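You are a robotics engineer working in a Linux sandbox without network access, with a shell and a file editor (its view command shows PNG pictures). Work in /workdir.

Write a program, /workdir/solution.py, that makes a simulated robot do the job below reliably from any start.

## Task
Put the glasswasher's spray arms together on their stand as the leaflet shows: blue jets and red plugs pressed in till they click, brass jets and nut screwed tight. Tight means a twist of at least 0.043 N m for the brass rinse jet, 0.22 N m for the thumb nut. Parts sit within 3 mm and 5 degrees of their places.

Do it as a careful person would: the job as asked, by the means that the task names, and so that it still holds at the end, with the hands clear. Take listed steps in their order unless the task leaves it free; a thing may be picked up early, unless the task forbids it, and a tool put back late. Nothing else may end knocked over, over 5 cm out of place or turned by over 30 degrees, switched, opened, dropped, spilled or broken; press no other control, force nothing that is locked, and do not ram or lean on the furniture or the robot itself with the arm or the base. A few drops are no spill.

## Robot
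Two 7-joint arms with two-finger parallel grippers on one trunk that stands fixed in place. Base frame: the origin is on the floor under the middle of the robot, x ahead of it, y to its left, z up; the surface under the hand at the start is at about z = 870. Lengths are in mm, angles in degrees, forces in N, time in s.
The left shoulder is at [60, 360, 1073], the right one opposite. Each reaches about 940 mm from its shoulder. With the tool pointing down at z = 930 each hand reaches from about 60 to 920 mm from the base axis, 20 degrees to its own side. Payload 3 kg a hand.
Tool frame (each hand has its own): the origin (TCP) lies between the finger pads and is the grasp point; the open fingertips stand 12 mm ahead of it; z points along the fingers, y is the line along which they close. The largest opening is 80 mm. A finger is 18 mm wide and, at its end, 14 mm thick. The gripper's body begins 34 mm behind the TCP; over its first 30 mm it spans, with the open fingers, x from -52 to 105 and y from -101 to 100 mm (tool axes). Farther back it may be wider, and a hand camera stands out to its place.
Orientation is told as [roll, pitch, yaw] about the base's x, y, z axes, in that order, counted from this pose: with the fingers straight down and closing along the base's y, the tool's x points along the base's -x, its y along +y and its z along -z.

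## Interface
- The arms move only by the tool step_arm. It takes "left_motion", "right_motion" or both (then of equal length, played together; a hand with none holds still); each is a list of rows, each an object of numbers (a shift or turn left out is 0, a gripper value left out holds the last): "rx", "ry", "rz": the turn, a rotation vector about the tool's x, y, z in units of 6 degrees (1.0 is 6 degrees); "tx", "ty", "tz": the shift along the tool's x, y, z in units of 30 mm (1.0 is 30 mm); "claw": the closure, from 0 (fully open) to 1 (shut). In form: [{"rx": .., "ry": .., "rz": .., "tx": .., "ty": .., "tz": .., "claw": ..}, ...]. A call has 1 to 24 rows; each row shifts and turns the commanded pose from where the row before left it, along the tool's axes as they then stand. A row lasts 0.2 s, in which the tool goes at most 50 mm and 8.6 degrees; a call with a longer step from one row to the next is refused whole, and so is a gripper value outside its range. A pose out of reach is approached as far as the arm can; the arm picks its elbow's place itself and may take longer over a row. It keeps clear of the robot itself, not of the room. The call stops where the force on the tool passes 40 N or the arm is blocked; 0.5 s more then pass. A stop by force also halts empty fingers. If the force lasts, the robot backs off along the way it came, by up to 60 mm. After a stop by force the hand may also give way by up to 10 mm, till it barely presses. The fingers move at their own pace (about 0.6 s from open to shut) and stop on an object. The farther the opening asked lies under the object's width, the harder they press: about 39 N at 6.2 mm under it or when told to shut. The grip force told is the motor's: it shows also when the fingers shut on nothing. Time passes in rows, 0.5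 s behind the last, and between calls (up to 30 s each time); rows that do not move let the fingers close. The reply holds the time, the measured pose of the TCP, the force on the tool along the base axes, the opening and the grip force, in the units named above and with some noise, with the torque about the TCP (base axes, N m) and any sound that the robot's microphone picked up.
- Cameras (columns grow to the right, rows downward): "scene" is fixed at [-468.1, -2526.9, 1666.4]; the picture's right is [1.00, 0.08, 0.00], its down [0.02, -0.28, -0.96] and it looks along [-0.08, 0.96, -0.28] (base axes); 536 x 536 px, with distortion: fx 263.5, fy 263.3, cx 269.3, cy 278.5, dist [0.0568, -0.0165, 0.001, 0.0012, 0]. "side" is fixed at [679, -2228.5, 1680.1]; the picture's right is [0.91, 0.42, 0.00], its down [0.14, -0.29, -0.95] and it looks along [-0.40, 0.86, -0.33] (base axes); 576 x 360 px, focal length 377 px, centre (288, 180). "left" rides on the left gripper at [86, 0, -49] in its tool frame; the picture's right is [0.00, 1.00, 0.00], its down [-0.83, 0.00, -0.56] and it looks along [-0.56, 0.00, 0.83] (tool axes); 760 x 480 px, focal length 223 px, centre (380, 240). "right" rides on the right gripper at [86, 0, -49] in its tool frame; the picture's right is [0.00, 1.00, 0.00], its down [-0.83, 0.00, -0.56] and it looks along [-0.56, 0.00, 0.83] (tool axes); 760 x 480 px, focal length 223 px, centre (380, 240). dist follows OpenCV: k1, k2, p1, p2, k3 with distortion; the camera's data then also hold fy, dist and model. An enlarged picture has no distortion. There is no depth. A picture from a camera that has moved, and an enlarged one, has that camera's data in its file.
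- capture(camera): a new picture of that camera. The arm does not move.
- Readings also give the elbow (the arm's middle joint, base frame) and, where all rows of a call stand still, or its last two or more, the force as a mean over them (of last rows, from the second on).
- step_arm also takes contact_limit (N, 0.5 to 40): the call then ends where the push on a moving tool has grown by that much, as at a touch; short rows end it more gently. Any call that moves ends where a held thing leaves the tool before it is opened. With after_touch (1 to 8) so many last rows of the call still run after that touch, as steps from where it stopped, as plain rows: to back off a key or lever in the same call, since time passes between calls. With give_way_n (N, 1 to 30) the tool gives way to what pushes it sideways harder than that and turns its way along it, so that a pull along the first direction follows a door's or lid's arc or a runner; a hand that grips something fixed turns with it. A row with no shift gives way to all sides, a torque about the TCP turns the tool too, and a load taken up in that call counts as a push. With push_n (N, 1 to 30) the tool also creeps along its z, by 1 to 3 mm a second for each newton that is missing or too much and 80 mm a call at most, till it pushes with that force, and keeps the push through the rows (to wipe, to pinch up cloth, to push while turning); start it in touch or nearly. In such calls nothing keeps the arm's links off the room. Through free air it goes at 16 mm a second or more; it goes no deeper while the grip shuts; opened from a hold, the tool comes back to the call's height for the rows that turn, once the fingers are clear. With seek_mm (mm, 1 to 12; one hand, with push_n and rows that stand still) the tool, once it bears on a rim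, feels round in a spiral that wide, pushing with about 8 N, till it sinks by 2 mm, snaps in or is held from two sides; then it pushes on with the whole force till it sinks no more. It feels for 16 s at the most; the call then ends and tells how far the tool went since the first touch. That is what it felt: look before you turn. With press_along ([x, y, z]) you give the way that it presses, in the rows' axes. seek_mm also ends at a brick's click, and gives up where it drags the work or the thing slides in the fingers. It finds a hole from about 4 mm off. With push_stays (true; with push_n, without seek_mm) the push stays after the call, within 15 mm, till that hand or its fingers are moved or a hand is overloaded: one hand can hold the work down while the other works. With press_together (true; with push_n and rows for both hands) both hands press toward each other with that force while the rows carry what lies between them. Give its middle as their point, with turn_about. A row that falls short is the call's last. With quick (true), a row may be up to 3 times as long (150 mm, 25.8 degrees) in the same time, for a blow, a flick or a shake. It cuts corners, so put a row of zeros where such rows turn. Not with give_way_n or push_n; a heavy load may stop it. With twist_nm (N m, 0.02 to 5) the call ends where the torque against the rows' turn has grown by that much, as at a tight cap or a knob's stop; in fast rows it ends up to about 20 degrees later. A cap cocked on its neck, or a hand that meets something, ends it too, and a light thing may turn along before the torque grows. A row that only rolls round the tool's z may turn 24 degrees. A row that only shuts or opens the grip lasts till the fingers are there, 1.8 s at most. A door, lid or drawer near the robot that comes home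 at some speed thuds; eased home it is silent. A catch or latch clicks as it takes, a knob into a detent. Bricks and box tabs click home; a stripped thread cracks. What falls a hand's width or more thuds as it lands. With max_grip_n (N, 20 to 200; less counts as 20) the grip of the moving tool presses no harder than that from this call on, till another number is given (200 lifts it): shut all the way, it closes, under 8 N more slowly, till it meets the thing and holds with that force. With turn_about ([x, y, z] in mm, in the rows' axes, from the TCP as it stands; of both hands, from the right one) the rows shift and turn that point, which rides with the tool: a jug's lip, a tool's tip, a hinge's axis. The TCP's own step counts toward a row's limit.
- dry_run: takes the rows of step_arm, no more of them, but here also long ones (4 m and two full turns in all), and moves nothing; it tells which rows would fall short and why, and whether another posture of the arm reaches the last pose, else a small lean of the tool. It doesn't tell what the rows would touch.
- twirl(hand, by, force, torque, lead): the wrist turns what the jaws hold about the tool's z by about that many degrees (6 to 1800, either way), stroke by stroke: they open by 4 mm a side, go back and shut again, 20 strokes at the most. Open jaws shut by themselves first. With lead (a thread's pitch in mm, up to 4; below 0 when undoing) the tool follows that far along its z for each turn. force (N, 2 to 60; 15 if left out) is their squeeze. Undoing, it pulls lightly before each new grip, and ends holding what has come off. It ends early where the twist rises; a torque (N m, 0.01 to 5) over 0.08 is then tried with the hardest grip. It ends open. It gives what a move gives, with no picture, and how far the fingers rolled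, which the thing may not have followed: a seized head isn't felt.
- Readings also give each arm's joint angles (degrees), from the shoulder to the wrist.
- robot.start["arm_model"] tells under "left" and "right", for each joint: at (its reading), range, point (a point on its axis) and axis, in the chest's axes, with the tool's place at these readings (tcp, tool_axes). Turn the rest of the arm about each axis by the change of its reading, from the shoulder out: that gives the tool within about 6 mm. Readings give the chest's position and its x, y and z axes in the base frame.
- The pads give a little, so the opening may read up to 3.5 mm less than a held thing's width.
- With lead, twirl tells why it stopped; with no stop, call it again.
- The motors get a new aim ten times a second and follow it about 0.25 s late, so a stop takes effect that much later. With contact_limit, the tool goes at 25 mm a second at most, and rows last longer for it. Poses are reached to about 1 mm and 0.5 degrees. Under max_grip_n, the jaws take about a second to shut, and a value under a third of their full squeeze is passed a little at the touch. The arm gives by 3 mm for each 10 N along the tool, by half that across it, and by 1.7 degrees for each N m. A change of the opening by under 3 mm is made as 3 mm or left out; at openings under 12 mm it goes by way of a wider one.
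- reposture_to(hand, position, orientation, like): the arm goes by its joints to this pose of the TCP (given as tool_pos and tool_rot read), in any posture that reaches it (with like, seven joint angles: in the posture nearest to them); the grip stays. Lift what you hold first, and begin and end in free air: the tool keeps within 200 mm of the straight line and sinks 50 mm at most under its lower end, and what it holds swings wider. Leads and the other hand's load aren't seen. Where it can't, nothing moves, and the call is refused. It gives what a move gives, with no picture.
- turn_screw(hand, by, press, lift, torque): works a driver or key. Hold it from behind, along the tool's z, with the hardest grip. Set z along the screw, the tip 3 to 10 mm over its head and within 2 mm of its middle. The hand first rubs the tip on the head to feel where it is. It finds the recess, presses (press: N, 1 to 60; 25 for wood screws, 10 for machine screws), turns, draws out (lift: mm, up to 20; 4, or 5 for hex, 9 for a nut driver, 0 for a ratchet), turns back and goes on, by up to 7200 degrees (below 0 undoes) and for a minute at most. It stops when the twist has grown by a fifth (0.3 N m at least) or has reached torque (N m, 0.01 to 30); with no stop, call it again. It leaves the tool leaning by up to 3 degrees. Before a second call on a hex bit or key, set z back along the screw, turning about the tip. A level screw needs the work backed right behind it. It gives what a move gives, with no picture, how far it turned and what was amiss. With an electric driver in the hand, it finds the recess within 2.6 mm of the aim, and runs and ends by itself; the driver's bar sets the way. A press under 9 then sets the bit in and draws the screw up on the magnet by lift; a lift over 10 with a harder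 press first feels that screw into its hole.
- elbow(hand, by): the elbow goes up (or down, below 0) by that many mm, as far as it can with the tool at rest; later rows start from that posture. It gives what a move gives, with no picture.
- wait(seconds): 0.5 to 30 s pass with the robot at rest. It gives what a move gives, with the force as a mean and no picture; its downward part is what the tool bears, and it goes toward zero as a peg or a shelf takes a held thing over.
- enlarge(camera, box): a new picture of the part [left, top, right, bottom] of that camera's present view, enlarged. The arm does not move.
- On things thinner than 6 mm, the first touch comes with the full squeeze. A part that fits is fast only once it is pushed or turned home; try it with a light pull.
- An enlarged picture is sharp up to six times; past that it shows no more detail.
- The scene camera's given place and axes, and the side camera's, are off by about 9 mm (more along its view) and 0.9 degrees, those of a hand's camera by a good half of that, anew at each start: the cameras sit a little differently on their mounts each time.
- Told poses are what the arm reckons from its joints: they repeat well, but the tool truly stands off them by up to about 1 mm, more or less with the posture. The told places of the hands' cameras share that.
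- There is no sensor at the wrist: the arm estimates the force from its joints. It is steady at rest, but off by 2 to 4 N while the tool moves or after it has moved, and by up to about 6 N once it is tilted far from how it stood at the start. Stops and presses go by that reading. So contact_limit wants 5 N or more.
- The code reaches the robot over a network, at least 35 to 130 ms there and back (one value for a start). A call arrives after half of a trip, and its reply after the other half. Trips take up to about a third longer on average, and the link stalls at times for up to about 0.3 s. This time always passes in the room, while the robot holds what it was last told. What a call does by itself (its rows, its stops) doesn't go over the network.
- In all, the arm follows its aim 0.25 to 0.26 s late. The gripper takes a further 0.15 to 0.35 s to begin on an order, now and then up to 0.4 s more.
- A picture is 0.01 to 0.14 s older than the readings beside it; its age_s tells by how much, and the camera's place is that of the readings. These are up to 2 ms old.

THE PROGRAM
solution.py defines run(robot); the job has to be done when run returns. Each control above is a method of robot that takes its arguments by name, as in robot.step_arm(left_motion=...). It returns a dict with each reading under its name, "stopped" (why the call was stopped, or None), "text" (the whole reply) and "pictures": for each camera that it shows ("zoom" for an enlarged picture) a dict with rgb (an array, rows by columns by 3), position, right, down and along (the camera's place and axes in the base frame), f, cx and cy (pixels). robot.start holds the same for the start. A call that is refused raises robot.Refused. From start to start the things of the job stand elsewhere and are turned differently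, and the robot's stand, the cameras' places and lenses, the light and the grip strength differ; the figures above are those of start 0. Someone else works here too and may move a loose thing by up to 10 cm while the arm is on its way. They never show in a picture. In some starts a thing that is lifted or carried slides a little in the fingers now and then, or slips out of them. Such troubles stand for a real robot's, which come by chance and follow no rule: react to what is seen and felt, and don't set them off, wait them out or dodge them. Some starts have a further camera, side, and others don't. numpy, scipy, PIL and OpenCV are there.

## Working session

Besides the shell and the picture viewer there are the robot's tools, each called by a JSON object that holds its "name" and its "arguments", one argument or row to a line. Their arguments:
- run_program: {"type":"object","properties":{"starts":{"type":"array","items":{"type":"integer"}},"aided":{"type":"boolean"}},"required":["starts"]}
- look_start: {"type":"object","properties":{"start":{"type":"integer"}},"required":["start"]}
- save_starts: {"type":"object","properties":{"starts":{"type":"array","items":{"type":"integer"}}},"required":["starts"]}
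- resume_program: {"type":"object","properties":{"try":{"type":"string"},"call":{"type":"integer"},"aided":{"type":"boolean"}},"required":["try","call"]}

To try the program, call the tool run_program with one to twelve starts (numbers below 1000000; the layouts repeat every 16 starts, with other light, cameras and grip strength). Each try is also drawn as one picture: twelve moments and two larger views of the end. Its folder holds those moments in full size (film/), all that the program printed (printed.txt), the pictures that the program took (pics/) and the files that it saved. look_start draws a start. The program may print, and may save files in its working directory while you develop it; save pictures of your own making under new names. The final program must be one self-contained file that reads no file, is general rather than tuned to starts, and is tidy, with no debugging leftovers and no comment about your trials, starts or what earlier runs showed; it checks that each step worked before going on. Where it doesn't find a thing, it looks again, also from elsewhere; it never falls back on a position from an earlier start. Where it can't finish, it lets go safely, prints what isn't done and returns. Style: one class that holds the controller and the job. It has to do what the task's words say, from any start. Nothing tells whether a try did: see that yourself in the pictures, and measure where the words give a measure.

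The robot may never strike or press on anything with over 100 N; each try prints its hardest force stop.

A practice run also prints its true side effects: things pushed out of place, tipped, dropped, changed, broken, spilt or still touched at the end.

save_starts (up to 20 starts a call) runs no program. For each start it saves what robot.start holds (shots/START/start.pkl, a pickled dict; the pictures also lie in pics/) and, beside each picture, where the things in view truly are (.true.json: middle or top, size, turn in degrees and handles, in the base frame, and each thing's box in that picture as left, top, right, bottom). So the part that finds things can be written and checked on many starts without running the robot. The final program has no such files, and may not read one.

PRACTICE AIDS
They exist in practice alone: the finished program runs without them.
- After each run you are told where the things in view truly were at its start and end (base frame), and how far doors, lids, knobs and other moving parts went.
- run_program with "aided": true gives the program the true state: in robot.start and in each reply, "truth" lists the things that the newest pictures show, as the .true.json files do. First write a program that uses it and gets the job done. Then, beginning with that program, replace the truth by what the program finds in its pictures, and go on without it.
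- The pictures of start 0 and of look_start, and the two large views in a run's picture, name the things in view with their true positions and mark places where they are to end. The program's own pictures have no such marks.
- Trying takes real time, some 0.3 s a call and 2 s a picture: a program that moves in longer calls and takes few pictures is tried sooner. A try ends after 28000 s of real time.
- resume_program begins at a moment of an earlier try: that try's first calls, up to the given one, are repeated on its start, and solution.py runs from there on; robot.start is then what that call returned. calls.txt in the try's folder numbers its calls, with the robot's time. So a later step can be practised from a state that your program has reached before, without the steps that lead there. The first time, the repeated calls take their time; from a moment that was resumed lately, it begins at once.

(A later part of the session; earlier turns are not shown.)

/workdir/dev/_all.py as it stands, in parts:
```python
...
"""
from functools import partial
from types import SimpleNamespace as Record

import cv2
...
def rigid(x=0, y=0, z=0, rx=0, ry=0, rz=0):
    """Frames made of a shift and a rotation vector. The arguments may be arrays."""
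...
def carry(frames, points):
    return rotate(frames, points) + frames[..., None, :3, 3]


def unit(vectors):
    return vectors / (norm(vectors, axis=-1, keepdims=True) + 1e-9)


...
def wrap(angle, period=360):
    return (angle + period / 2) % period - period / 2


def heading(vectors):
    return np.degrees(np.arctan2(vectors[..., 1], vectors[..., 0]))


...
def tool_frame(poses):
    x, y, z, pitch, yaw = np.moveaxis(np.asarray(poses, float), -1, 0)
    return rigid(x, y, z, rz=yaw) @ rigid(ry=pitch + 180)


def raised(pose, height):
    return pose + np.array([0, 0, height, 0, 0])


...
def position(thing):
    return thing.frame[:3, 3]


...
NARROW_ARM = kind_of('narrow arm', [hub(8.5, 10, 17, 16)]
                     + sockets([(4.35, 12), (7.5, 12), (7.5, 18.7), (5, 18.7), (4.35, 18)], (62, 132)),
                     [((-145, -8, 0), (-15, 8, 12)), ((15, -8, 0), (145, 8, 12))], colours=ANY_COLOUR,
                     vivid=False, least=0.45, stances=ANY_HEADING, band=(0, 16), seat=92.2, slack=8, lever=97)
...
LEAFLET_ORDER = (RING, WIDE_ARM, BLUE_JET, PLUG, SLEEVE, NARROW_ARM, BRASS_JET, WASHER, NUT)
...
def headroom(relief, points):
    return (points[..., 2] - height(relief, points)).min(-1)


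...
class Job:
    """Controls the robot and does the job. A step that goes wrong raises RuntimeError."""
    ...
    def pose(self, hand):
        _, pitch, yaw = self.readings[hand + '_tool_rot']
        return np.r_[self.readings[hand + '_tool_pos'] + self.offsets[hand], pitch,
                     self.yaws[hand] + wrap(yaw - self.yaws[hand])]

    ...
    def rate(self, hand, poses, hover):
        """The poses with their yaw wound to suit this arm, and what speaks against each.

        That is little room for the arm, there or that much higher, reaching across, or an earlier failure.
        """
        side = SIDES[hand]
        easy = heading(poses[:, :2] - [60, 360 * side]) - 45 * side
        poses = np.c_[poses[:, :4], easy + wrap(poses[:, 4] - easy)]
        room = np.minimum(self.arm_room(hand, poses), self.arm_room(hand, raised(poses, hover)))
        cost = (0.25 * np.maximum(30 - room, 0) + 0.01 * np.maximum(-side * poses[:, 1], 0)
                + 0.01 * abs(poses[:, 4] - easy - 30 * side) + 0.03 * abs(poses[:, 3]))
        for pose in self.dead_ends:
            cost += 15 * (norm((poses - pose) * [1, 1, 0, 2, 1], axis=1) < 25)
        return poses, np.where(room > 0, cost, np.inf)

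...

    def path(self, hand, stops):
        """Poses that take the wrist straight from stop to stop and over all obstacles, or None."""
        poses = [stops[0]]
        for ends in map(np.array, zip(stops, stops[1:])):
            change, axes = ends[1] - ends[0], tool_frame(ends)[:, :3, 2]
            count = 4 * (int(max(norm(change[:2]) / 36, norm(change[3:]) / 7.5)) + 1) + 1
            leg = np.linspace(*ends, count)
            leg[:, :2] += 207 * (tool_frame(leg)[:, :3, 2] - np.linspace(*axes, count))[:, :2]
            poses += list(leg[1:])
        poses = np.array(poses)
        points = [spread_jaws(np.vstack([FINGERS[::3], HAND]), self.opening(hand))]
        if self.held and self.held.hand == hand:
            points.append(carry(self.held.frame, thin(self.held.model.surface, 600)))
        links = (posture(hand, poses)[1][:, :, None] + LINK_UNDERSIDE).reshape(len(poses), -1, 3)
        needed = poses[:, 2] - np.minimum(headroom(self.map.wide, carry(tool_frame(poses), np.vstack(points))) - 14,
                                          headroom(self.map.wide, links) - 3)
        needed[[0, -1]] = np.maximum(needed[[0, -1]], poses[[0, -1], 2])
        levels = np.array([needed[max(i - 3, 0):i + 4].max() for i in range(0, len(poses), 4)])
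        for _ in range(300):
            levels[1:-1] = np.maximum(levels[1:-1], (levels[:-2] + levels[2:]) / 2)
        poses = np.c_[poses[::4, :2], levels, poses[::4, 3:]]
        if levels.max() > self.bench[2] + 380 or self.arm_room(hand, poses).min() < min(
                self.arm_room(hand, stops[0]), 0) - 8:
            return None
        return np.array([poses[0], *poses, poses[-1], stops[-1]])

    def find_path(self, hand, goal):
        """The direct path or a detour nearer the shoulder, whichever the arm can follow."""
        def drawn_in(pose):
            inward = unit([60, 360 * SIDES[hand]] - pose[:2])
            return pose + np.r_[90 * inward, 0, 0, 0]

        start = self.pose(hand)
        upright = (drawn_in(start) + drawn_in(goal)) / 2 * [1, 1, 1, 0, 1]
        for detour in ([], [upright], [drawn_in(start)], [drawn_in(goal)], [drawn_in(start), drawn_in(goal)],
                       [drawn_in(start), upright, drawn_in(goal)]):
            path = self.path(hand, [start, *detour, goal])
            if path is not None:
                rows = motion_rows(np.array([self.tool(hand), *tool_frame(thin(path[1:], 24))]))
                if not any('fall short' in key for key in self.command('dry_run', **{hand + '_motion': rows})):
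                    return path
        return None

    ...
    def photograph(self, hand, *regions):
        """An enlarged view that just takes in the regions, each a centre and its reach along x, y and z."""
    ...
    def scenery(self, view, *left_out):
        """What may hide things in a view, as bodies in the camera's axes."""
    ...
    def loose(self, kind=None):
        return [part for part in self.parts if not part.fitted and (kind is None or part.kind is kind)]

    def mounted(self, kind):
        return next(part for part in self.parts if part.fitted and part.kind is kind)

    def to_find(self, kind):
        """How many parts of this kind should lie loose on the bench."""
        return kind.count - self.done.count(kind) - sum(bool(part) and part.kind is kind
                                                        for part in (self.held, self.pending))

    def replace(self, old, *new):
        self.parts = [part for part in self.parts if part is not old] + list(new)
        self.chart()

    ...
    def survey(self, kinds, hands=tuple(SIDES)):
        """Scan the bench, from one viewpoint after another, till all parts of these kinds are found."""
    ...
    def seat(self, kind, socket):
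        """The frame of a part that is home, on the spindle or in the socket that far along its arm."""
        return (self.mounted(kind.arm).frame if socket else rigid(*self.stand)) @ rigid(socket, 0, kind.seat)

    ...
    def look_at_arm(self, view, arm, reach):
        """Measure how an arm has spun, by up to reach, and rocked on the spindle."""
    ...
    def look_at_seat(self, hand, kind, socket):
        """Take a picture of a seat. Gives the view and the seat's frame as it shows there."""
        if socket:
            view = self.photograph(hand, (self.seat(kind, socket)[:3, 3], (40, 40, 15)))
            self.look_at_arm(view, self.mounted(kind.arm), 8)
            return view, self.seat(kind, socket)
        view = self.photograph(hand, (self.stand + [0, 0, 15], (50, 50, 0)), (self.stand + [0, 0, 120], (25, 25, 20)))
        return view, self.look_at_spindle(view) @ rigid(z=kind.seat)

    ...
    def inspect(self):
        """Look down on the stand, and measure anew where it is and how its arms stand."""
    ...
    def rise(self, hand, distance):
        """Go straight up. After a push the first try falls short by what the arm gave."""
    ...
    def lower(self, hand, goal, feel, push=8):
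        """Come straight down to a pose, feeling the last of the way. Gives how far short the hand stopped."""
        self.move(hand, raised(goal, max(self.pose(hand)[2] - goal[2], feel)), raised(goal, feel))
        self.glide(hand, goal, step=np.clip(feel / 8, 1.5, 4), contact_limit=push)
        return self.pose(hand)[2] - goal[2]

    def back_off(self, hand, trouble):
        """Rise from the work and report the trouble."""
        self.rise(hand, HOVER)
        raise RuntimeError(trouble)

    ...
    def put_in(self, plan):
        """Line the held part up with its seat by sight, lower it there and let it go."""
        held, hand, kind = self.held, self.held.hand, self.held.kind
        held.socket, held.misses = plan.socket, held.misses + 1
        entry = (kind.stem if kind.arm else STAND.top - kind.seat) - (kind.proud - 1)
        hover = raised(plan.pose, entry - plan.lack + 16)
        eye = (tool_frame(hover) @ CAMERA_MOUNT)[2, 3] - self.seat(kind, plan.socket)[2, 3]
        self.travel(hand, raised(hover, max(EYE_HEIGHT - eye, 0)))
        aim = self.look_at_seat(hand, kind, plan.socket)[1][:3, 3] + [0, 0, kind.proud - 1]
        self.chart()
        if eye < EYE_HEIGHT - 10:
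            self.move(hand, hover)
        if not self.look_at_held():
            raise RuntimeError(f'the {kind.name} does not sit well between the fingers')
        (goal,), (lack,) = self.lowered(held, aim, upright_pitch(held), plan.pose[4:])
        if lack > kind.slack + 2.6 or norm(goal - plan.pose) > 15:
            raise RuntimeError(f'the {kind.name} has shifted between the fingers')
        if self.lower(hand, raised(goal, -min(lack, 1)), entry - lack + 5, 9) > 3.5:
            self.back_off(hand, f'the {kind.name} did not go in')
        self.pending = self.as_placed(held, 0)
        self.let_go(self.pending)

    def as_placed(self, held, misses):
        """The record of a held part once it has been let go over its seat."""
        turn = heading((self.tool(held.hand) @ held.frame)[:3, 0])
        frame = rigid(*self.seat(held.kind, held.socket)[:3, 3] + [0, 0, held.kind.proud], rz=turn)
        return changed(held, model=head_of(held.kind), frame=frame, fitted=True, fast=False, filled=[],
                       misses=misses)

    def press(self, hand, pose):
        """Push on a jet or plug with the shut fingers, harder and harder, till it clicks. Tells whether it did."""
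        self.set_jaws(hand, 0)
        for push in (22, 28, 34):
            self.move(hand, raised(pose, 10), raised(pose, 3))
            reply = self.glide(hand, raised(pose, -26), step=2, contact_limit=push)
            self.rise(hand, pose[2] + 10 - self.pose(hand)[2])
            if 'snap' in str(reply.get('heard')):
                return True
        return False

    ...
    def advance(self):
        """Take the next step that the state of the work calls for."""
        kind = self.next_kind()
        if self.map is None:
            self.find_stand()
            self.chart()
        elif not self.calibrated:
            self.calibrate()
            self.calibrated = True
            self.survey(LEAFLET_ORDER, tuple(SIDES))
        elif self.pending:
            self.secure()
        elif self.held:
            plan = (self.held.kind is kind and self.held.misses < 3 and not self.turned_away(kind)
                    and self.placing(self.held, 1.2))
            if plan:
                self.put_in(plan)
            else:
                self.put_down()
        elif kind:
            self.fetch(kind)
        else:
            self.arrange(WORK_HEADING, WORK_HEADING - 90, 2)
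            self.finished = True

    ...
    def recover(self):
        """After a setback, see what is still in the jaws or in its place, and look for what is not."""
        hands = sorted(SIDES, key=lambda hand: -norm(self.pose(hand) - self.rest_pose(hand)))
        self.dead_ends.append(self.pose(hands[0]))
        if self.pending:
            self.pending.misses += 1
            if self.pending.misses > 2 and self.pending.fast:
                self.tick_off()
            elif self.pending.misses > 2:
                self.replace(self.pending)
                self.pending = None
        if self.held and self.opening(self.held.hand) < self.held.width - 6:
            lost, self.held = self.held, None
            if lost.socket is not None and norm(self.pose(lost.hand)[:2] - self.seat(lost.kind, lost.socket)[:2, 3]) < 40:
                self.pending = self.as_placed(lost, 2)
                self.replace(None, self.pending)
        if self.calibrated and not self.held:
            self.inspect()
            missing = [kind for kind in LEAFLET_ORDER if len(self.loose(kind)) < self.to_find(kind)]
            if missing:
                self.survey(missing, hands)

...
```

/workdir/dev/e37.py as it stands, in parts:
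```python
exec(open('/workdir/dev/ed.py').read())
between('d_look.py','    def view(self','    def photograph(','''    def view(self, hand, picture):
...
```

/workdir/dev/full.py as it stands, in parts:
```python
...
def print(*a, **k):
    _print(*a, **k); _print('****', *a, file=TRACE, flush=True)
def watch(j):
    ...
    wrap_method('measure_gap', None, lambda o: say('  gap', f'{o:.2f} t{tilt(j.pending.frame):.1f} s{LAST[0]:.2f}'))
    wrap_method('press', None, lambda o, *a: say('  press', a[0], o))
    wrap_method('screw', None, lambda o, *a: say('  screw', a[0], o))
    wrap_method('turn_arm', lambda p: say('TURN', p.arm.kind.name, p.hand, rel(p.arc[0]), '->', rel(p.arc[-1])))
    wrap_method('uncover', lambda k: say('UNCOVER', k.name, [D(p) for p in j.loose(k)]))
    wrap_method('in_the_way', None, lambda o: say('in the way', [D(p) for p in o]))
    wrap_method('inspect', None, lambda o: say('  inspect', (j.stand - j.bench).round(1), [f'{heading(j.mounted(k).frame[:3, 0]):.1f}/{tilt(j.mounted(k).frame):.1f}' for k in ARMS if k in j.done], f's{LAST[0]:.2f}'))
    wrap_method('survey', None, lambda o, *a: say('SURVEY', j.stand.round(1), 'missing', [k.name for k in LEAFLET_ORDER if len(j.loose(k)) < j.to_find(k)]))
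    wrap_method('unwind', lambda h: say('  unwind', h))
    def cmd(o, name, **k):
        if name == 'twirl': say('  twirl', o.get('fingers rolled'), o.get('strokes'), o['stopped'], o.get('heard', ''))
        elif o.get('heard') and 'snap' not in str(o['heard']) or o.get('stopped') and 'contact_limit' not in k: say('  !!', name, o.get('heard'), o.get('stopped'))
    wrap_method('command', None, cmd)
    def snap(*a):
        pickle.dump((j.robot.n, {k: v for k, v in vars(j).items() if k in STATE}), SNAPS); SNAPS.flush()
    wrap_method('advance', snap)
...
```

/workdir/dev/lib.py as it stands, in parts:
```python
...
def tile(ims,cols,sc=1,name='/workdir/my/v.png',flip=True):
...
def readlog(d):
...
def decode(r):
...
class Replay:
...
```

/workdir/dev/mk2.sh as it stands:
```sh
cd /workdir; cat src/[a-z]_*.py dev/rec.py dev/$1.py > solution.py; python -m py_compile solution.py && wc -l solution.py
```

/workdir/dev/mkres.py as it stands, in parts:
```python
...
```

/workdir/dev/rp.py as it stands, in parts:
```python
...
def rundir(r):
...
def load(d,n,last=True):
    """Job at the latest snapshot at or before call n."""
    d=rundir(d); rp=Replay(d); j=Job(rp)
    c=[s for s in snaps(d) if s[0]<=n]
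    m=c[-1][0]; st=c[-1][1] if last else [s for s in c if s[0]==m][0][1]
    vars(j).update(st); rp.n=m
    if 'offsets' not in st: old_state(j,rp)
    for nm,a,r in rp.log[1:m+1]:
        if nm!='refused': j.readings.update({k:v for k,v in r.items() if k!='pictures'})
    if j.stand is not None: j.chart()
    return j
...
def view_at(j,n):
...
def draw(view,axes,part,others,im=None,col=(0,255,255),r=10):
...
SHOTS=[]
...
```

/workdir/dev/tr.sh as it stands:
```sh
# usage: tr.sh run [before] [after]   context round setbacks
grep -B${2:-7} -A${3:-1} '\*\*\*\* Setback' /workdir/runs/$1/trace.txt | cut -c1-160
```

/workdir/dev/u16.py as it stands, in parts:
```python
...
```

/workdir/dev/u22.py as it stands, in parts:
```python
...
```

```bash
cd /workdir && rm -rf my/seats; sh dev/tr.sh 023_start28 10 12; echo ======; sh dev/tr.sh 023_start30 5 4; for s in 19 29 31; do grep -c Setback runs/023_start$s/trace.txt; done
```

```text
[352 666s]   press right True
[356 668s]   seat [-0.9, -105.9, 71.7] t0.1 h89.7 s0.64
[356 668s]   gap -0.11 t0.6 s0.77
[356 668s] PICK red plug [65.1, 300.3, 13.6] t0 h-123 s0.80 left [65.1, 300.3, 22.0, 0.0, -20.0] o31 c4
[363 682s]   seen red plug [64.5, 300.0, 13.5] t0 h19 s0.75
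[365 688s]   lower 0.3 [0.3, -0.7] [1.1, -0.1, 0.2] 
[367 690s]   got [64.1, 299.5, 46.6, 0.1, -22.3] w20.8 True
[367 690s] IN 136 [0.7, 135.2, 85.3, -0.1, -39.9] lack0.0
[371 694s]   seat [0.9, 137.4, 70.3] t0.3 h89.4 s0.69
[372 694s]   held [0.6, -0.0, 13.2] p-0.1 y0.0 -> [0.7, -0.0, 13.1] p-0.3 y0.3 s0.69
**** Setback: the red plug has shifted between the fingers.
[372 694s] IN 136 [1.2, 136.8, 83.4, -0.3, -69.9] lack0.0
[376 698s]   seat [0.8, 136.6, 70.2] t0.5 h89.6 s0.68
[377 698s]   held [0.7, -0.0, 13.1] p-0.3 y0.3 -> [0.8, 0.1, 13.1] p-0.3 y-0.1 s0.66
[379 703s]   lower 0.4 [0.4, -0.2] [-0.5, 1.4, 2.1] 
[386 711s]   seat [1.2, 135.9, 71.0] t0.5 h89.3 s0.66
[386 711s]   gap 1.01 t0.8 s0.78
[390 718s]   press left True
[395 722s]   seat [2.3, 135.6, 70.7] t0.6 h89.0 s0.67
[395 722s]   gap -0.11 t0.4 s0.74
[395 722s] PICK red plug [10.1, 300.4, 13.9] t2 h-89 s0.63 left [10.1, 300.4, 22.0, 0.0, -87.9] o31 c7
[400 730s]   seen red plug [9.8, 299.6, 13.6] t0 h-65 s0.76
[402 736s]   lower 0.9 [0.0, 1.0] [0.4, 0.1, 0.8] 
[404 738s]   got [9.6, 300.3, 47.4, 0.0, -84.8] w20.4 True
[404 738s] IN -136 [-3.2, -135.4, 84.9, -0.2, -59.9] lack0.0
[410 746s]   seat [-3.0, -137.6, 71.8] t0.4 h88.8 s0.71
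[411 746s]   held [-1.1, -0.0, 13.7] p-0.2 y0.0 -> [-0.7, 0.0, 14.0] p-0.1 y0.1 s0.69
[413 749s]   lower 0.3 [0.3, -0.2] [-0.3, 0.3, 1.9] 
[419 755s]   seat [-2.7, -137.4, 71.6] t0.4 h88.9 s0.70
[419 755s]   gap 1.22 t0.6 s0.78
[432 778s]   press left False
[436 781s]   seat [-1.5, -136.3, 71.8] t0.5 h89.5 s0.70
[436 781s]   gap 1.42 t0.8 s0.78
**** Setback: the red plug is not home.
[439 784s]   inspect [0. 0. 0.] ['89.3/1.1'] s0.61
[443 790s]   seat [-1.6, -136.4, 71.4] t0.4 h89.6 s0.71
[443 790s]   gap 1.43 t0.4 s0.75
[452 806s]   press left True
[456 809s]   seat [-1.4, -136.4, 71.5] t0.5 h89.7 s0.69
[456 809s]   gap 0.21 t0.8 s0.73
[456 809s] PICK green sleeve [195.9, -198.7, 3.2] t0 h-149 s0.82 right [195.9, -198.7, 8.2, -5.0, 6.7] o37 c2
[462 822s]   seen green sleeve [195.2, -199.2, 3.1] t0 h4 s0.93
[464 827s]   lower -0.0 [-0.3, -0.2] [-0.3, -2.2, -0.2] 
[466 830s]   got [194.7, -198.7, 33.7, -5.0, 6.5] w27.4 True
[466 830s] IN 0 [-0.2, -0.3, 96.6, -5.5, 50.0] lack11.1
[469 833s]   seat [-0.4, -0.1, 70.3] t0.1 h0.0 s0.54
======
[163 318s]   gap 0.95 t0.4 s0.71
[167 325s]   press left True
[171 327s]   seat [0.9, 75.8, 72.0] t0.4 h89.2 s0.64
[171 327s]   gap -0.10 t0.4 s0.72
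[171 327s] PICK blue jet [-85.4, 204.8, 7.6] t90 h-57 s0.85 left [-86.1, 205.9, 15.5, 0.0, -57.0] o25 c13
**** Setback: the blue jet is not where it was.
[180 344s]   inspect [0. 0. 0.] ['89.4/1.0'] s0.54
[204 414s] SURVEY [ 605.4 -124.6  877.9] missing []
[204 414s] PICK blue jet [-164.6, 5.7, -0.4] t90 h45 s0.67 right [-159.1, 11.2, 7.6, 45.0, 45.3] o25 c12
[210 442s]   seen blue jet [-164.0, 6.2, -0.3] t90 h45 s0.84
--
[310 588s]   gap 1.25 t0.4 s0.77
[314 595s]   press right True
[319 598s]   seat [-0.4, -76.0, 71.6] t0.2 h89.9 s0.62
[319 598s]   gap -0.38 t1.2 s0.77
[319 598s] PICK blue jet [-105.5, 256.8, -0.4] t90 h72 s0.81 left [-108.9, 256.0, 7.5, 0.0, -7.7] o31 c18
**** Setback: the blue jet is not where it was.
[330 620s]   inspect [0. 0. 0.] ['90.3/0.8'] s0.59
[338 628s] SURVEY [ 605.4 -124.6  877.9] missing []
[338 628s] PICK blue jet [-121.1, 316.4, -0.3] t90 h157 s0.59 left [-120.0, 315.9, 7.5, 0.0, -23.1] o25 c14
[342 653s]   seen blue jet [-121.2, 316.8, -0.4] t90 h156 s0.86
0
0
0
```

```bash
cd /workdir && export OMP_NUM_THREADS=1 && cat > dev/u27.py <<'EOF'
exec(open('/workdir/dev/rp.py').read())
for run in sys.argv[1:]:
    log=readlog(rundir(run)); out=[]
    for n,(nm,a,r) in enumerate(log):
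        if nm=='step_arm' and a.get('contact_limit',0)>=20:
            h='left' if 'left_motion' in a else 'right'; p=log[n-1][2]
            out.append(f"{n}{h[0]}:{a['contact_limit']} dz{r[h+'_tool_pos'][2]-p[h+'_tool_pos'][2]:.0f} F{r[h+'_force'][2]-p[h+'_force'][2]:.0f}{'' if 'snap' in str(r.get('heard')) else ' NO'}")
    print(run,' | '.join(out))
    if 'v' in run: pass
EOF
python dev/u27.py 023_start17 023_start18 023_start19 023_start28 023_start29 023_start30 023_start31; python dev/u22.py 023_start28 419 436; python dev/u16.py 023_start30
```

```text
023_start17 136l:22 dz-6 F5 | 168r:22 dz-6 F4 | 200l:22 dz-9 F2 | 244l:22 dz-11 F4 | 275r:22 dz-8 F4 | 325r:22 dz-12 F5 | 355l:22 dz-12 F4 | 386r:22 dz-12 F2
023_start18 115r:22 dz-5 F2 | 144r:22 dz-9 F4 | 193l:22 dz-6 F-0 | 243l:22 dz-8 F2 | 294l:22 dz-11 F2 | 386r:22 dz-12 F5 | 417l:22 dz-16 F20 | 448r:22 dz-13 F5
023_start19 178r:22 dz-6 F5 | 207r:22 dz-9 F2 | 239l:22 dz-6 F0 | 286r:22 dz-10 F3 | 317l:22 dz-9 F2 | 361l:22 dz-11 F3 | 389l:22 dz-15 F19 | 421r:22 dz-12 F6
023_start28 146l:22 dz-6 F2 | 190l:22 dz-9 F3 | 234l:22 dz-11 F3 | 270r:22 dz-6 F4 | 300r:22 dz-8 F1 | 351r:22 dz-11 F4 | 389l:22 dz-13 F5 | 422l:22 dz-16 F19 NO | 426l:28 dz-16 F19 NO | 430l:34 dz-16 F20 NO | 446l:22 dz-15 F20 NO | 450l:28 dz-17 F22
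023_start29 130l:22 dz-6 F1 | 159l:22 dz-9 F3 | 206l:22 dz-10 F3 | 252r:22 dz-5 F3 | 302r:22 dz-8 F1 | 356r:22 dz-11 F6 | 387l:22 dz-12 F5 | 416l:22 dz-15 F21
023_start30 138l:22 dz-6 F3 | 166l:22 dz-8 F1 | 230r:22 dz-5 F4 | 261l:22 dz-11 F6 | 313r:22 dz-8 F4 | 380r:22 dz-12 F3 | 410l:22 dz-12 F3 | 440r:22 dz-12 F4
023_start31 161r:22 dz-6 F4 | 190r:22 dz-8 F2 | 238r:22 dz-12 F3 | 289r:22 dz-6 F2 | 323r:22 dz-8 F3 | 370l:22 dz-11 F5 | 398l:22 dz-12 F4 | 429r:22 dz-11 F5
420 step_arm left 756.7 [-2.5, -138.4, 118.9] [0.1, -0.1, -59.7] [0.0, 0.8, 0.6] 0.0 None None {} 1
421 step_arm left 757.8 [-2.5, -136.8, 98.4] [-0.2, 0.1, -60.1] [0.8, 0.7, 1.4] 0.0 None None {} 2
422 step_arm left 761.4 [-0.2, -138.9, 82.6] [0.3, -0.4, -60.0] [0.4, 3.2, 20.8] 0.0 None None {'contact_limit': 22} 15
423 step_arm left 762.7 [-1.7, -138.7, 93.6] [-0.1, 0.0, -60.0] [0.4, -0.6, -0.3] 0.0 None None {} 3
424 step_arm left 763.8 [0.4, -138.9, 105.7] [-0.3, -0.5, -60.0] [-0.1, -0.5, 0.5] 0.0 None None {} 2
425 step_arm left 764.8 [-2.7, -137.7, 98.5] [-0.1, 0.0, -60.1] [0.9, -0.3, 1.0] 0.0 None None {} 2
426 step_arm left 768.5 [-1.1, -138.5, 82.9] [0.7, -0.6, -60.0] [-0.5, 2.2, 20.1] 0.0 None None {'contact_limit': 28} 15
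427 step_arm left 769.7 [-2.6, -137.8, 93.4] [-0.4, 0.1, -59.9] [-0.3, -0.5, -1.0] 0.0 None None {} 3
428 step_arm left 770.7 [-0.9, -138.6, 105.9] [-0.1, -0.5, -59.9] [-1.1, 0.1, -0.6] 0.0 None None {} 2
429 step_arm left 771.8 [-2.4, -137.9, 98.9] [0.1, -0.1, -59.9] [-0.3, -0.1, 1.5] 0.0 None None {} 2
430 step_arm left 775.5 [-0.8, -138.1, 83.1] [0.4, -0.5, -59.8] [-0.5, 2.6, 21.5] 0.0 None None {'contact_limit': 34} 15
431 step_arm left 776.7 [-1.7, -137.1, 93.0] [-0.5, -0.1, -60.3] [-0.8, 0.5, -0.7] 0.0 None None {} 3
432 step_arm left 777.8 [-0.9, -138.4, 105.9] [0.0, -0.3, -59.8] [-0.6, 0.3, -1.1] 0.0 None None {} 2
433 step_arm left 778.8 [-3.0, -137.9, 121.0] [0.0, -0.3, -59.8] [-0.4, -0.5, -1.1] 0.0 None None {} 2
435 step_arm left 780.6 [-1.7, -138.0, 121.3] [0.0, -0.3, -59.8] [-0.5, -0.3, -1.1] 0.0 None None {} 5
023_start30 171 blue jet [-85.4, 204.8, 7.6] t90 h-57 s0.85 -> blue jet [-99.7, 207.5, 3.1] t0 h12 s0.00 ev0.00 cov0.00 st1.04
023_start30 319 blue jet [-105.5, 256.8, -0.4] t90 h72 s0.81 -> blue jet [-120.1, 250.7, 3.0] t0 h-177 s0.00 ev0.01 cov0.00 st1.00
```

```bash
cd /workdir && export OMP_NUM_THREADS=1 && cat dev/ed.py && python - <<'EOF'
exec(open('dev/ed.py').read())
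import glob
C,G,H=[glob.glob(f'/workdir/src/{x}_*.py')[0] for x in 'cgh']
def sub(f,a,b):
    s=open(f).read(); assert s.count(a)==1,(s.count(a),a); open(f,'w').write(s.replace(a,b))
sub(C,"""        for pose in self.dead_ends:
            cost += 15 * (norm((poses - pose) * [1, 1, 0, 2, 1], axis=1) < 25)
        return poses, np.where(room > 0, cost, np.inf)""","""        failures = sum(norm((poses - pose) * [1, 1, 0, 2, 1], axis=1) < 25 for pose in self.dead_ends)
        return poses, np.where((room > 0) & (failures < 4), cost + 15 * failures, np.inf)""")
sub(C,"""    def path(self, hand, stops):
        \"\"\"Poses that take the wrist straight from stop to stop and over all obstacles, or None.\"\"\"""","""    def path(self, hand, stops, relief):
        \"\"\"Poses that take the wrist straight from stop to stop and the hand over the relief, or None.\"\"\"""")
sub(C,"""np.minimum(headroom(self.map.wide, carry(tool_frame(poses), np.vstack(points))) - 14,""","""np.minimum(headroom(relief, carry(tool_frame(poses), np.vstack(points))) - 14,""")
sub(C,"""        \"\"\"The direct path or a detour nearer the shoulder, whichever the arm can follow.\"\"\"""","""        \"\"\"The direct path or a detour nearer the shoulder that the arm can follow, with a wide berth if possible.\"\"\"""")
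sub(C,"""        for detour in ([], [upright], [drawn_in(start)], [drawn_in(goal)], [drawn_in(start), drawn_in(goal)],
                       [drawn_in(start), upright, drawn_in(goal)]):
            path = self.path(hand, [start, *detour, goal])
""","""        detours = ([], [upright], [drawn_in(start)], [drawn_in(goal)], [drawn_in(start), drawn_in(goal)],
                   [drawn_in(start), upright, drawn_in(goal)])
        for relief, detour in product((self.map.wide, self.map.near), detours):
            path = self.path(hand, [start, *detour, goal], relief)
""")
sub(glob.glob('/workdir/src/a_*.py')[0],"from functools import partial\n","from functools import partial\nfrom itertools import product\n")
sub(G,"""            view = self.photograph(hand, (self.seat(kind, socket)[:3, 3], (40, 40, 15)))
""","""            view = self.photograph(hand, (self.seat(kind, socket)[:3, 3], (32, 32, 15)),
                                   (self.seat(kind, socket / 2)[:3, 3], (14, 14, 5)))
""")
sub(H,"""            self.back_off(hand, f'the {kind.name} did not go in')
        self.pending""","""            self.back_off(hand, f'the {kind.name} did not go in')
        if kind.arm is NARROW_ARM:
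            self.follow_socket(goal)
        self.pending""")
sub(H,"""    def as_placed(self""","""    def follow_socket(self, goal):
        \"\"\"The touch of a jet may set the light arm spinning. Go after its socket before letting go.\"\"\"
        held, arm = self.held, self.mounted(self.held.kind.arm)
        for _ in range(2):
            before = heading(arm.frame[:3, 0])
            self.look_at_seat(held.hand, held.kind, held.socket)
            spin = wrap(heading(arm.frame[:3, 0]) - before)
            if abs(np.radians(spin) * held.socket) < 2.5:
                return
            self.rise(held.hand, 6)
            goal = np.r_[self.stand + rigid(rz=spin)[:3, :3] @ (goal[:3] - self.stand), goal[3], goal[4] + spin]
            self.lower(held.hand, goal, 7.5, 9)

    def as_placed(self""")
sub(H,"raised(pose, -26), step=2","raised(pose, -38), step=2")
sub(H,"WORK_HEADING - 90, 2)","WORK_HEADING - 90, 1.2)")
sub(H,"""        if self.calibrated and not self.held:
            self.inspect()
            missing = [kind for kind in LEAFLET_ORDER if len(self.loose(kind)) < self.to_find(kind)]
            if missing:
                self.survey(missing, hands)""","""        if self.calibrated and (not self.held or self.held.kind.arm):
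            self.inspect()
        missing = [kind for kind in LEAFLET_ORDER if len(self.loose(kind)) < self.to_find(kind)]
        if self.calibrated and missing and not self.held:
            self.survey(missing, hands)""")
EOF
cat > dev/u20.py <<'EOF'
exec(open('/workdir/dev/rp.py').read())
j=load('023_start16',72)
goal=np.r_[j.stand+[220.8,-217.3,8.6+45],35,176.5]
def drawn_in(pose):
    inward = unit([60, 360 * -1] - pose[:2])
    return pose + np.r_[90 * inward, 0, 0, 0]
for start,goal in ((j.pose('right'),goal),(raised(goal,-20),j.pose('right'))):
  upright = (drawn_in(start) + drawn_in(goal)) / 2 * [1, 1, 1, 0, 1]
  for relief in (j.map.wide,j.map.near):
    for detour in ([], [upright], [drawn_in(start)], [drawn_in(goal)], [drawn_in(start), drawn_in(goal)],[drawn_in(start), upright, drawn_in(goal)]):
        p=j.path('right',[start,*detour,goal],relief); print(None if p is None else round(p[:,2].max()-j.stand[2]),end=' ')
  print()
EOF
python dev/u20.py
```

```text
def sub(f,a,b,n=1):
    f='/workdir/src/'+f if '/' not in f else f
    s=open(f).read(); assert s.count(a)>=1,(f,a); open(f,'w').write(s.replace(a,b) if n==0 else s.replace(a,b,n))
def between(f,a,b,new):
    f='/workdir/src/'+f if '/' not in f else f
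    s=open(f).read(); i=s.index(a); k=s.index(b,i) if b else len(s); open(f,'w').write(s[:i]+new+s[k:])
None None None None None None None None None 54 54 54 
None None None None None None None None 54 None 54 54 
```

```bash
cd /workdir && export OMP_NUM_THREADS=1 && sed -i "s/^    wrap_method('unwind'/    wrap_method('follow_socket', lambda g: say('  follow'))\n&/" dev/full.py && python dev/mkres.py 023_start18 499
```

```text
1877 solution.py
resume at call 495 /workdir/runs/023_start18
```

{"name": "resume_program", "arguments": {
  "try": "023_start18",
  "call": 499
}}

```text
start 18: the program ran to its end; ended at 1789 s after 250 calls; force stops 0; side effects: none; picture: runs/027_start18/film.png
truly, at the start (base frame, mm): thrust ring middle [660.0, -150.0, 891.0], turned -90.0 degrees; wide wash arm middle [790.0, 155.0, 889.0], turned -90.0 degrees; spacer sleeve middle [644.0, -207.0, 889.0], turned -23.0 degrees; narrow rinse arm middle [790.0, -205.0, 887.0], turned -90.0 degrees; spindle washer middle [660.0, -275.0, 888.0], turned -90.0 degrees; push-in jet middle [627.0, 264.0, 885.0], turned 174.0 degrees; push-in jet middle [695.0, 200.0, 885.0], turned -161.0 degrees; push-in jet middle [697.0, 100.0, 885.0], turned 56.0 degrees; push-in jet middle [619.0, 133.0, 885.0], turned 111.0 degrees; push-in jet middle [579.0, 160.0, 885.0], turned -76.0 degrees; push-in jet middle [744.0, -17.0, 885.0], turned -121.0 degrees; flush plug middle [665.0, 275.0, 889.0], turned -90.0 degrees; flush plug middle [720.0, 275.0, 889.0], turned -90.0 degrees; brass rinse jet middle [750.0, -258.0, 885.0], turned 162.0 degrees; brass rinse jet middle [738.0, -158.0, 885.0], turned 30.0 degrees; brass rinse jet middle [720.0, -270.0, 891.0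], turned -90.0 degrees
truly, at the end (base frame, mm): thrust ring middle [655.0, -25.0, 922.0], turned -80.0 degrees; wide wash arm middle [655.0, -25.0, 937.0], turned -90.0 degrees; spacer sleeve middle [655.0, -25.0, 959.0], turned -21.0 degrees; narrow rinse arm middle [655.0, -26.0, 979.0], turned -1.0 degrees; spindle washer middle [655.0, -25.0, 989.0], turned -69.0 degrees; push-in jet middle [655.0, 21.0, 953.0], turned 1.0 degrees; push-in jet middle [655.0, -131.0, 953.0], turned -178.0 degrees; push-in jet middle [655.0, -71.0, 953.0], turned -80.0 degrees; push-in jet middle [655.0, 81.0, 953.0], turned 126.0 degrees; push-in jet middle [655.0, -101.0, 953.0], turned -163.0 degrees; push-in jet middle [655.0, 51.0, 953.0], turned 128.0 degrees; flush plug middle [654.0, -162.0, 951.0], turned -121.0 degrees; flush plug middle [655.0, 112.0, 951.0], turned -116.0 degrees; brass rinse jet middle [593.0, -25.0, 993.0], turned 73.0 degrees; brass rinse jet middle [787.0, -28.0, 993.0], turned 24.0 degrees; brass rinse jet middle [717.0, -27.0, 993.0], turned 22.0 degrees
The spray arms are assembled.
time 1789.2 real 2434 calls 250
```

```bash
cd /workdir; grep -v 'twirl\|  got\|  seen' runs/027_start18/trace.txt | cut -c1-130
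```

```text
[0 893s] IN -62 [0.9, -62.2, 126.4, 0.2, 40.1] lack0.0
[3 894s]   seat [0.2, -62.4, 111.2] t0.2 h89.9 s0.67
[4 894s]   held [0.2, -0.0, 12.7] p0.2 y0.0 -> [-0.1, 0.1, 12.2] p-0.1 y-0.9 s0.79
[6 898s]   lower 0.6 [0.5, -0.2] [-0.8, -1.1, 1.8] 
[6 898s]   follow
[7 898s]   seat [0.7, -62.6, 111.0] t0.1 h90.6 s0.62
[13 903s]   seat [0.7, -62.6, 111.0] t0.3 h90.6 s0.65
[13 903s]   gap 3.77 t0.6 s0.84
[15 907s]   lower 0.3 [0.3, -0.3] [-0.4, -0.3, 0.3] 
[18 1004s]   screw right True
[22 1008s]   seat [3.5, -62.0, 111.1] t0.3 h93.8 s0.68
[22 1008s]   gap 0.04 t0.5 s0.84
[22 1008s] PICK brass jet [-70.6, -291.5, 7.7] t90 h-180 s0.93 right [-69.6, -291.5, 15.5, 0.0, 0.5] o25 c14
[28 1023s]   lower 0.1 [-0.5, -0.1] [0.1, -0.2, -0.9] 
[30 1025s] DOWN
[31 1025s]   held [-4.6, 0.0, 7.9] p90.0 y-0.0 -> [-4.7, 0.1, 7.6] p90.9 y-0.8 s0.83
[35 1032s]   lower 0.4 [0.2, -0.8] [0.4, -1.6, 1.0] 
[37 1035s] PICK brass jet [-167.4, -4.4, -0.5] t90 h-119 s0.91 left [-170.6, -10.0, 7.3, 50.0, -119.2] o25 c10
[45 1054s]   lower -0.7 [-0.0, -0.4] [0.9, -3.3, 4.9] 
[47 1056s] IN 132 [-13.0, 137.7, 125.0, -40.0, -60.0] lack0.0
[50 1061s]   seat [-9.5, 131.7, 111.1] t0.2 h94.0 s0.70
[52 1062s]   held [2.1, -0.0, 13.6] p-40.0 y0.0 -> [2.0, 0.0, 13.8] p-39.9 y-0.3 s0.61
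[54 1065s]   lower 0.3 [0.7, 0.1] [-1.8, -1.9, 1.0] 
[54 1065s]   follow
[55 1065s]   seat [-8.9, 131.9, 110.7] t0.9 h93.8 s0.47
[61 1072s]   seat [-9.3, 131.5, 111.7] t0.4 h94.0 s0.68
[61 1072s]   gap 3.50 t0.4 s0.76
[63 1075s]   lower -0.3 [0.3, -0.5] [0.7, -1.4, 2.0] 
[65 1157s]   screw left True
[69 1163s]   seat [-9.0, 131.8, 111.8] t0.4 h93.8 s0.58
[69 1163s]   gap -0.25 t0.3 s0.78
[69 1163s] PICK brass jet [86.9, -138.8, 7.7] t90 h27 s0.93 right [86.0, -139.2, 16.8, 0.0, 27.1] o25 c13
[77 1180s]   lower 0.1 [-0.9, 0.5] [0.0, -0.4, -0.7] 
[79 1183s] DOWN
[80 1183s]   held [6.3, 0.0, 8.0] p-89.9 y-0.0 -> [6.6, -0.0, 7.2] p-89.9 y-0.2 s0.68
[84 1191s]   lower 0.0 [-0.1, 0.0] [0.0, 0.3, -1.7] 
[86 1193s] PICK brass jet [-160.7, -207.5, -0.5] t90 h30 s0.90 right [-153.7, -203.5, 7.7, 40.0, 29.8] o25 c14
[92 1206s]   lower 0.7 [-0.2, -0.0] [-0.2, -2.8, -1.1] 
[94 1208s] IN -132 [4.3, -139.2, 126.0, -50.2, 60.0] lack0.0
[97 1212s]   seat [7.8, -131.7, 111.3] t0.3 h93.5 s0.71
[99 1213s]   held [4.4, -0.0, 15.0] p-50.2 y0.0 -> [4.6, -0.1, 15.2] p-50.2 y0.4 s0.61
[101 1216s]   lower 0.5 [0.1, -0.4] [0.4, 0.5, -0.3] 
[101 1216s]   follow
[102 1216s]   seat [7.9, -132.1, 111.1] t0.4 h93.5 s0.66
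[108 1223s]   seat [8.0, -132.0, 111.5] t0.2 h93.5 s0.69
[108 1223s]   gap 3.51 t1.3 s0.79
[110 1226s]   lower -0.1 [-0.1, 0.4] [0.6, -1.4, -0.8] 
[113 1322s]   screw right True
[117 1326s]   seat [6.9, -132.0, 111.2] t0.1 h93.3 s0.64
[117 1326s]   gap -0.14 t0.6 s0.83
[117 1326s] PICK brass jet [93.2, -238.8, 7.6] t90 h165 s0.74 right [97.0, -239.8, 15.5, 0.0, -15.1] o25 c15
[123 1338s]   lower -0.9 [0.2, -0.1] [0.4, -0.2, -0.9] 
[125 1340s] DOWN
[126 1340s]   held [0.6, 0.0, 7.0] p90.1 y-0.0 -> [1.0, -0.0, 6.8] p90.3 y-0.2 s0.79
[130 1349s]   lower 0.7 [-0.2, 0.3] [-1.2, -1.0, -1.3] 
[132 1352s] PICK brass jet [-162.5, -4.3, -0.5] t90 h-60 s0.91 left [-159.2, -9.9, 7.6, 45.0, -59.8] o25 c9
[140 1370s]   lower -0.1 [1.1, -0.1] [0.1, -0.8, 3.5] 
[142 1372s] IN 62 [-6.9, 69.2, 127.4, -45.1, -70.0] lack0.0
[145 1376s]   seat [-4.2, 62.2, 111.1] t0.3 h93.7 s0.64
[147 1378s]   held [4.1, -0.0, 15.3] p-45.1 y0.0 -> [3.8, 0.1, 15.5] p-45.1 y0.0 s0.62
[149 1381s]   lower 0.7 [-0.3, 0.4] [-0.3, 0.4, 2.1] 
[149 1381s]   follow
[150 1381s]   seat [-4.5, 62.7, 111.1] t0.3 h93.9 s0.42
[156 1388s]   seat [-4.6, 61.7, 111.0] t0.2 h93.8 s0.66
[156 1388s]   gap 3.88 t0.1 s0.76
[158 1392s]   lower -0.2 [-0.3, -0.6] [0.9, -0.4, 2.6] 
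[160 1474s]   screw left True
[164 1480s]   seat [-4.4, 61.4, 111.0] t0.2 h94.4 s0.60
[164 1480s]   gap 0.13 t0.2 s0.79
[164 1480s] PICK washer [5.5, -250.1, 10.6] t1 h143 s0.88 right [5.5, -250.1, 21.0, 0.0, 22.0] o38 c1
[172 1496s]   lower -0.3 [0.5, -0.2] [0.6, -0.9, -0.2] 
[174 1498s] IN 0 [-2.0, -1.7, 121.1, -0.2, 40.2] lack1.1
[177 1502s]   seat [0.1, -0.2, 109.5] t0.0 h-0.0 s0.54
[178 1502s]   held [-2.6, -0.0, 11.6] p-0.2 y0.0 -> [-2.5, -0.0, 11.2] p-0.3 y0.8 s0.55
[180 1506s]   lower 0.6 [-0.1, 0.6] [-1.0, -0.5, -0.3] 
[183 1508s]   seat [0.1, -0.1, 109.4] t0.0 h0.0 s0.48
[183 1508s]   gap 0.17 t0.9 s0.45
[183 1508s] PICK thumb nut [133.6, -405.5, 4.3] t0 h-20 s0.57 right [133.6, -405.5, 8.8, -10.0, 6.9] o44 c1
[189 1521s]   lower -0.2 [0.2, -0.3] [-0.4, 0.1, -1.8] 
[191 1524s] IN 0 [0.1, 0.1, 135.3, -9.9, 40.1] lack0.0
[194 1528s]   seat [0.4, -0.2, 112.5] t0.1 h0.0 s0.62
[195 1528s]   held [2.9, -0.0, 16.0] p-9.9 y0.0 -> [2.4, -0.0, 16.2] p-9.8 y0.1 s0.76
[197 1532s]   lower 0.8 [0.0, 0.3] [0.3, 0.1, 2.7] 
[203 1538s]   seat [0.1, -0.3, 112.5] t0.0 h0.0 s0.46
[203 1538s]   gap 7.52 t0.2 s0.72
[205 1542s]   lower -0.4 [0.2, 0.3] [-1.1, -1.1, -0.9] 
[209 1722s]   screw right True
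[213 1725s]   seat [0.3, -0.4, 112.4] t0.1 h-0.0 s0.54
[213 1725s]   gap -0.33 t0.9 s0.68
[216 1728s]   inspect [0. 0. 0.] ['88.0/0.7', '94.1/0.6'] s0.66
[216 1728s] TURN narrow arm left [-6.9, 96.8, 106.7, 0.0, -85.9] -> [-97.0, 1.7, 106.7, 0.0, -1.0]
[223 1742s]   lower 0.9 [-0.4, -0.0] [1.3, -1.6, 0.6] 
[232 1760s]   inspect [0. 0. 0.] ['88.6/0.4', '177.5/0.2'] s0.69
[232 1760s] TURN wide arm left [3.0, 121.0, 66.5, 0.0, -91.4] -> [0.0, 121.0, 66.5, 0.0, -90.0]
[239 1773s]   lower -0.9 [-0.4, -0.1] [1.1, -0.6, 3.0] 
[248 1785s]   inspect [0. 0. 0.] ['89.9/0.4', '178.8/0.4'] s0.69
**** The spray arms are assembled.
**** time 1789.2 real 2434 calls 250
```

```bash
cd /workdir && export OMP_NUM_THREADS=1 && ls runs | tail -4 && cat > dev/u28.py <<'EOF'
exec(open('/workdir/dev/rp.py').read())
import re
ims=[]
for run in sys.argv[1:]:
    tr=open(rundir(run)+'/trace.txt').read()
    for m in re.finditer(r'\[(\d+) \d+s\]   follow\n\[(\d+) \d+s\]   seat \[[^\]]*\] t(\S+) h(\S+) s(\S+)',tr):
        n=int(m[2]); j=load(run,n-1); v=view_at(j,n); arm=j.mounted(NARROW_ARM); h=float(m[4]); row=[]
        for off in (0,2,-2,5,-5,20,-20,37,-37):
            arm.frame=rigid(*position(arm),rz=h+off); SHOTS.clear()
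            t0=track; S=[]
            def track(*a,**k):
                o=t0(*a,**k); S.append(o); return o
            try: j.look_at_arm(v,arm,8)
            except RuntimeError: pass
            track=t0
            row.append(f'{off}:{wrap(heading(S[0].frame[:3,0])-h):.1f}/{S[0].score:.2f}')
            if off==0: ims.append(draw(v,v.room,S[0],j.scenery(v,arm)))
        print(run,n,' '.join(row))
tile(ims[:6],2)
EOF
python dev/u28.py 027_start18
```

```text
024_start18
025_start18
026_start18
027_start18Traceback (most recent call last):
  File "/workdir/dev/u28.py", line 7, in <module>
    n=int(m[2]); j=load(run,n-1); v=view_at(j,n); arm=j.mounted(NARROW_ARM); h=float(m[4]); row=[]
                   ~~~~^^^^^^^^^
  File "<string>", line 23, in load
  File "/workdir/dev/_all.py", line 672, in __init__
    self.whites = {hand: np.median(robot.start['pictures'][hand]['rgb'], (0, 1)) * 0.6 for hand in SIDES}
                                   ~~~~~~~~~~~~~~~~~~~~~~~^^^^^^
KeyError: 'left'
```

```bash
cd /workdir && export OMP_NUM_THREADS=1 && python - <<'EOF'
s=open('dev/rp.py').read()
s=s.replace("d=rundir(d); rp=Replay(d); j=Job(rp)","""d=rundir(d); rp=Replay(d)
    if 'left' not in rp.start.get('pictures',{}):
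        first=decode(pickle.load(open(sorted(glob.glob('/workdir/runs/*_'+d.split('_')[-1]+'/log.pkl'))[0],'rb'))[2]); rp.start={**first,**rp.start,'pictures':first['pictures']}
    j=Job(rp)""")
open('dev/rp.py','w').write(s)
EOF
python dev/u28.py 027_start18
```

```text
027_start18 7 0:0.0/0.68 2:0.0/0.68 -2:-1.9/0.40 5:-1.1/0.39 -5:-1.9/0.40 20:19.0/0.67 -20:-28.3/0.25 37:35.3/0.46 -37:-28.9/0.24
027_start18 55 0:0.0/0.47 2:0.0/0.47 -2:0.1/0.43 5:0.0/0.47 -5:0.0/0.47 20:16.4/0.14 -20:-13.8/0.04 37:45.9/0.10 -37:-32.9/0.20
027_start18 102 0:-0.0/0.66 2:-0.0/0.66 -2:-0.0/0.66 5:-0.0/0.66 -5:-0.0/0.66 20:16.7/0.22 -20:-20.3/0.07 37:31.2/0.21 -37:-45.1/0.23
027_start18 150 0:0.1/0.46 2:1.9/0.27 -2:0.1/0.46 5:4.7/0.30 -5:-4.2/0.14 20:19.8/0.02 -20:-19.3/0.21 37:32.4/0.18 -37:-30.1/0.18
```

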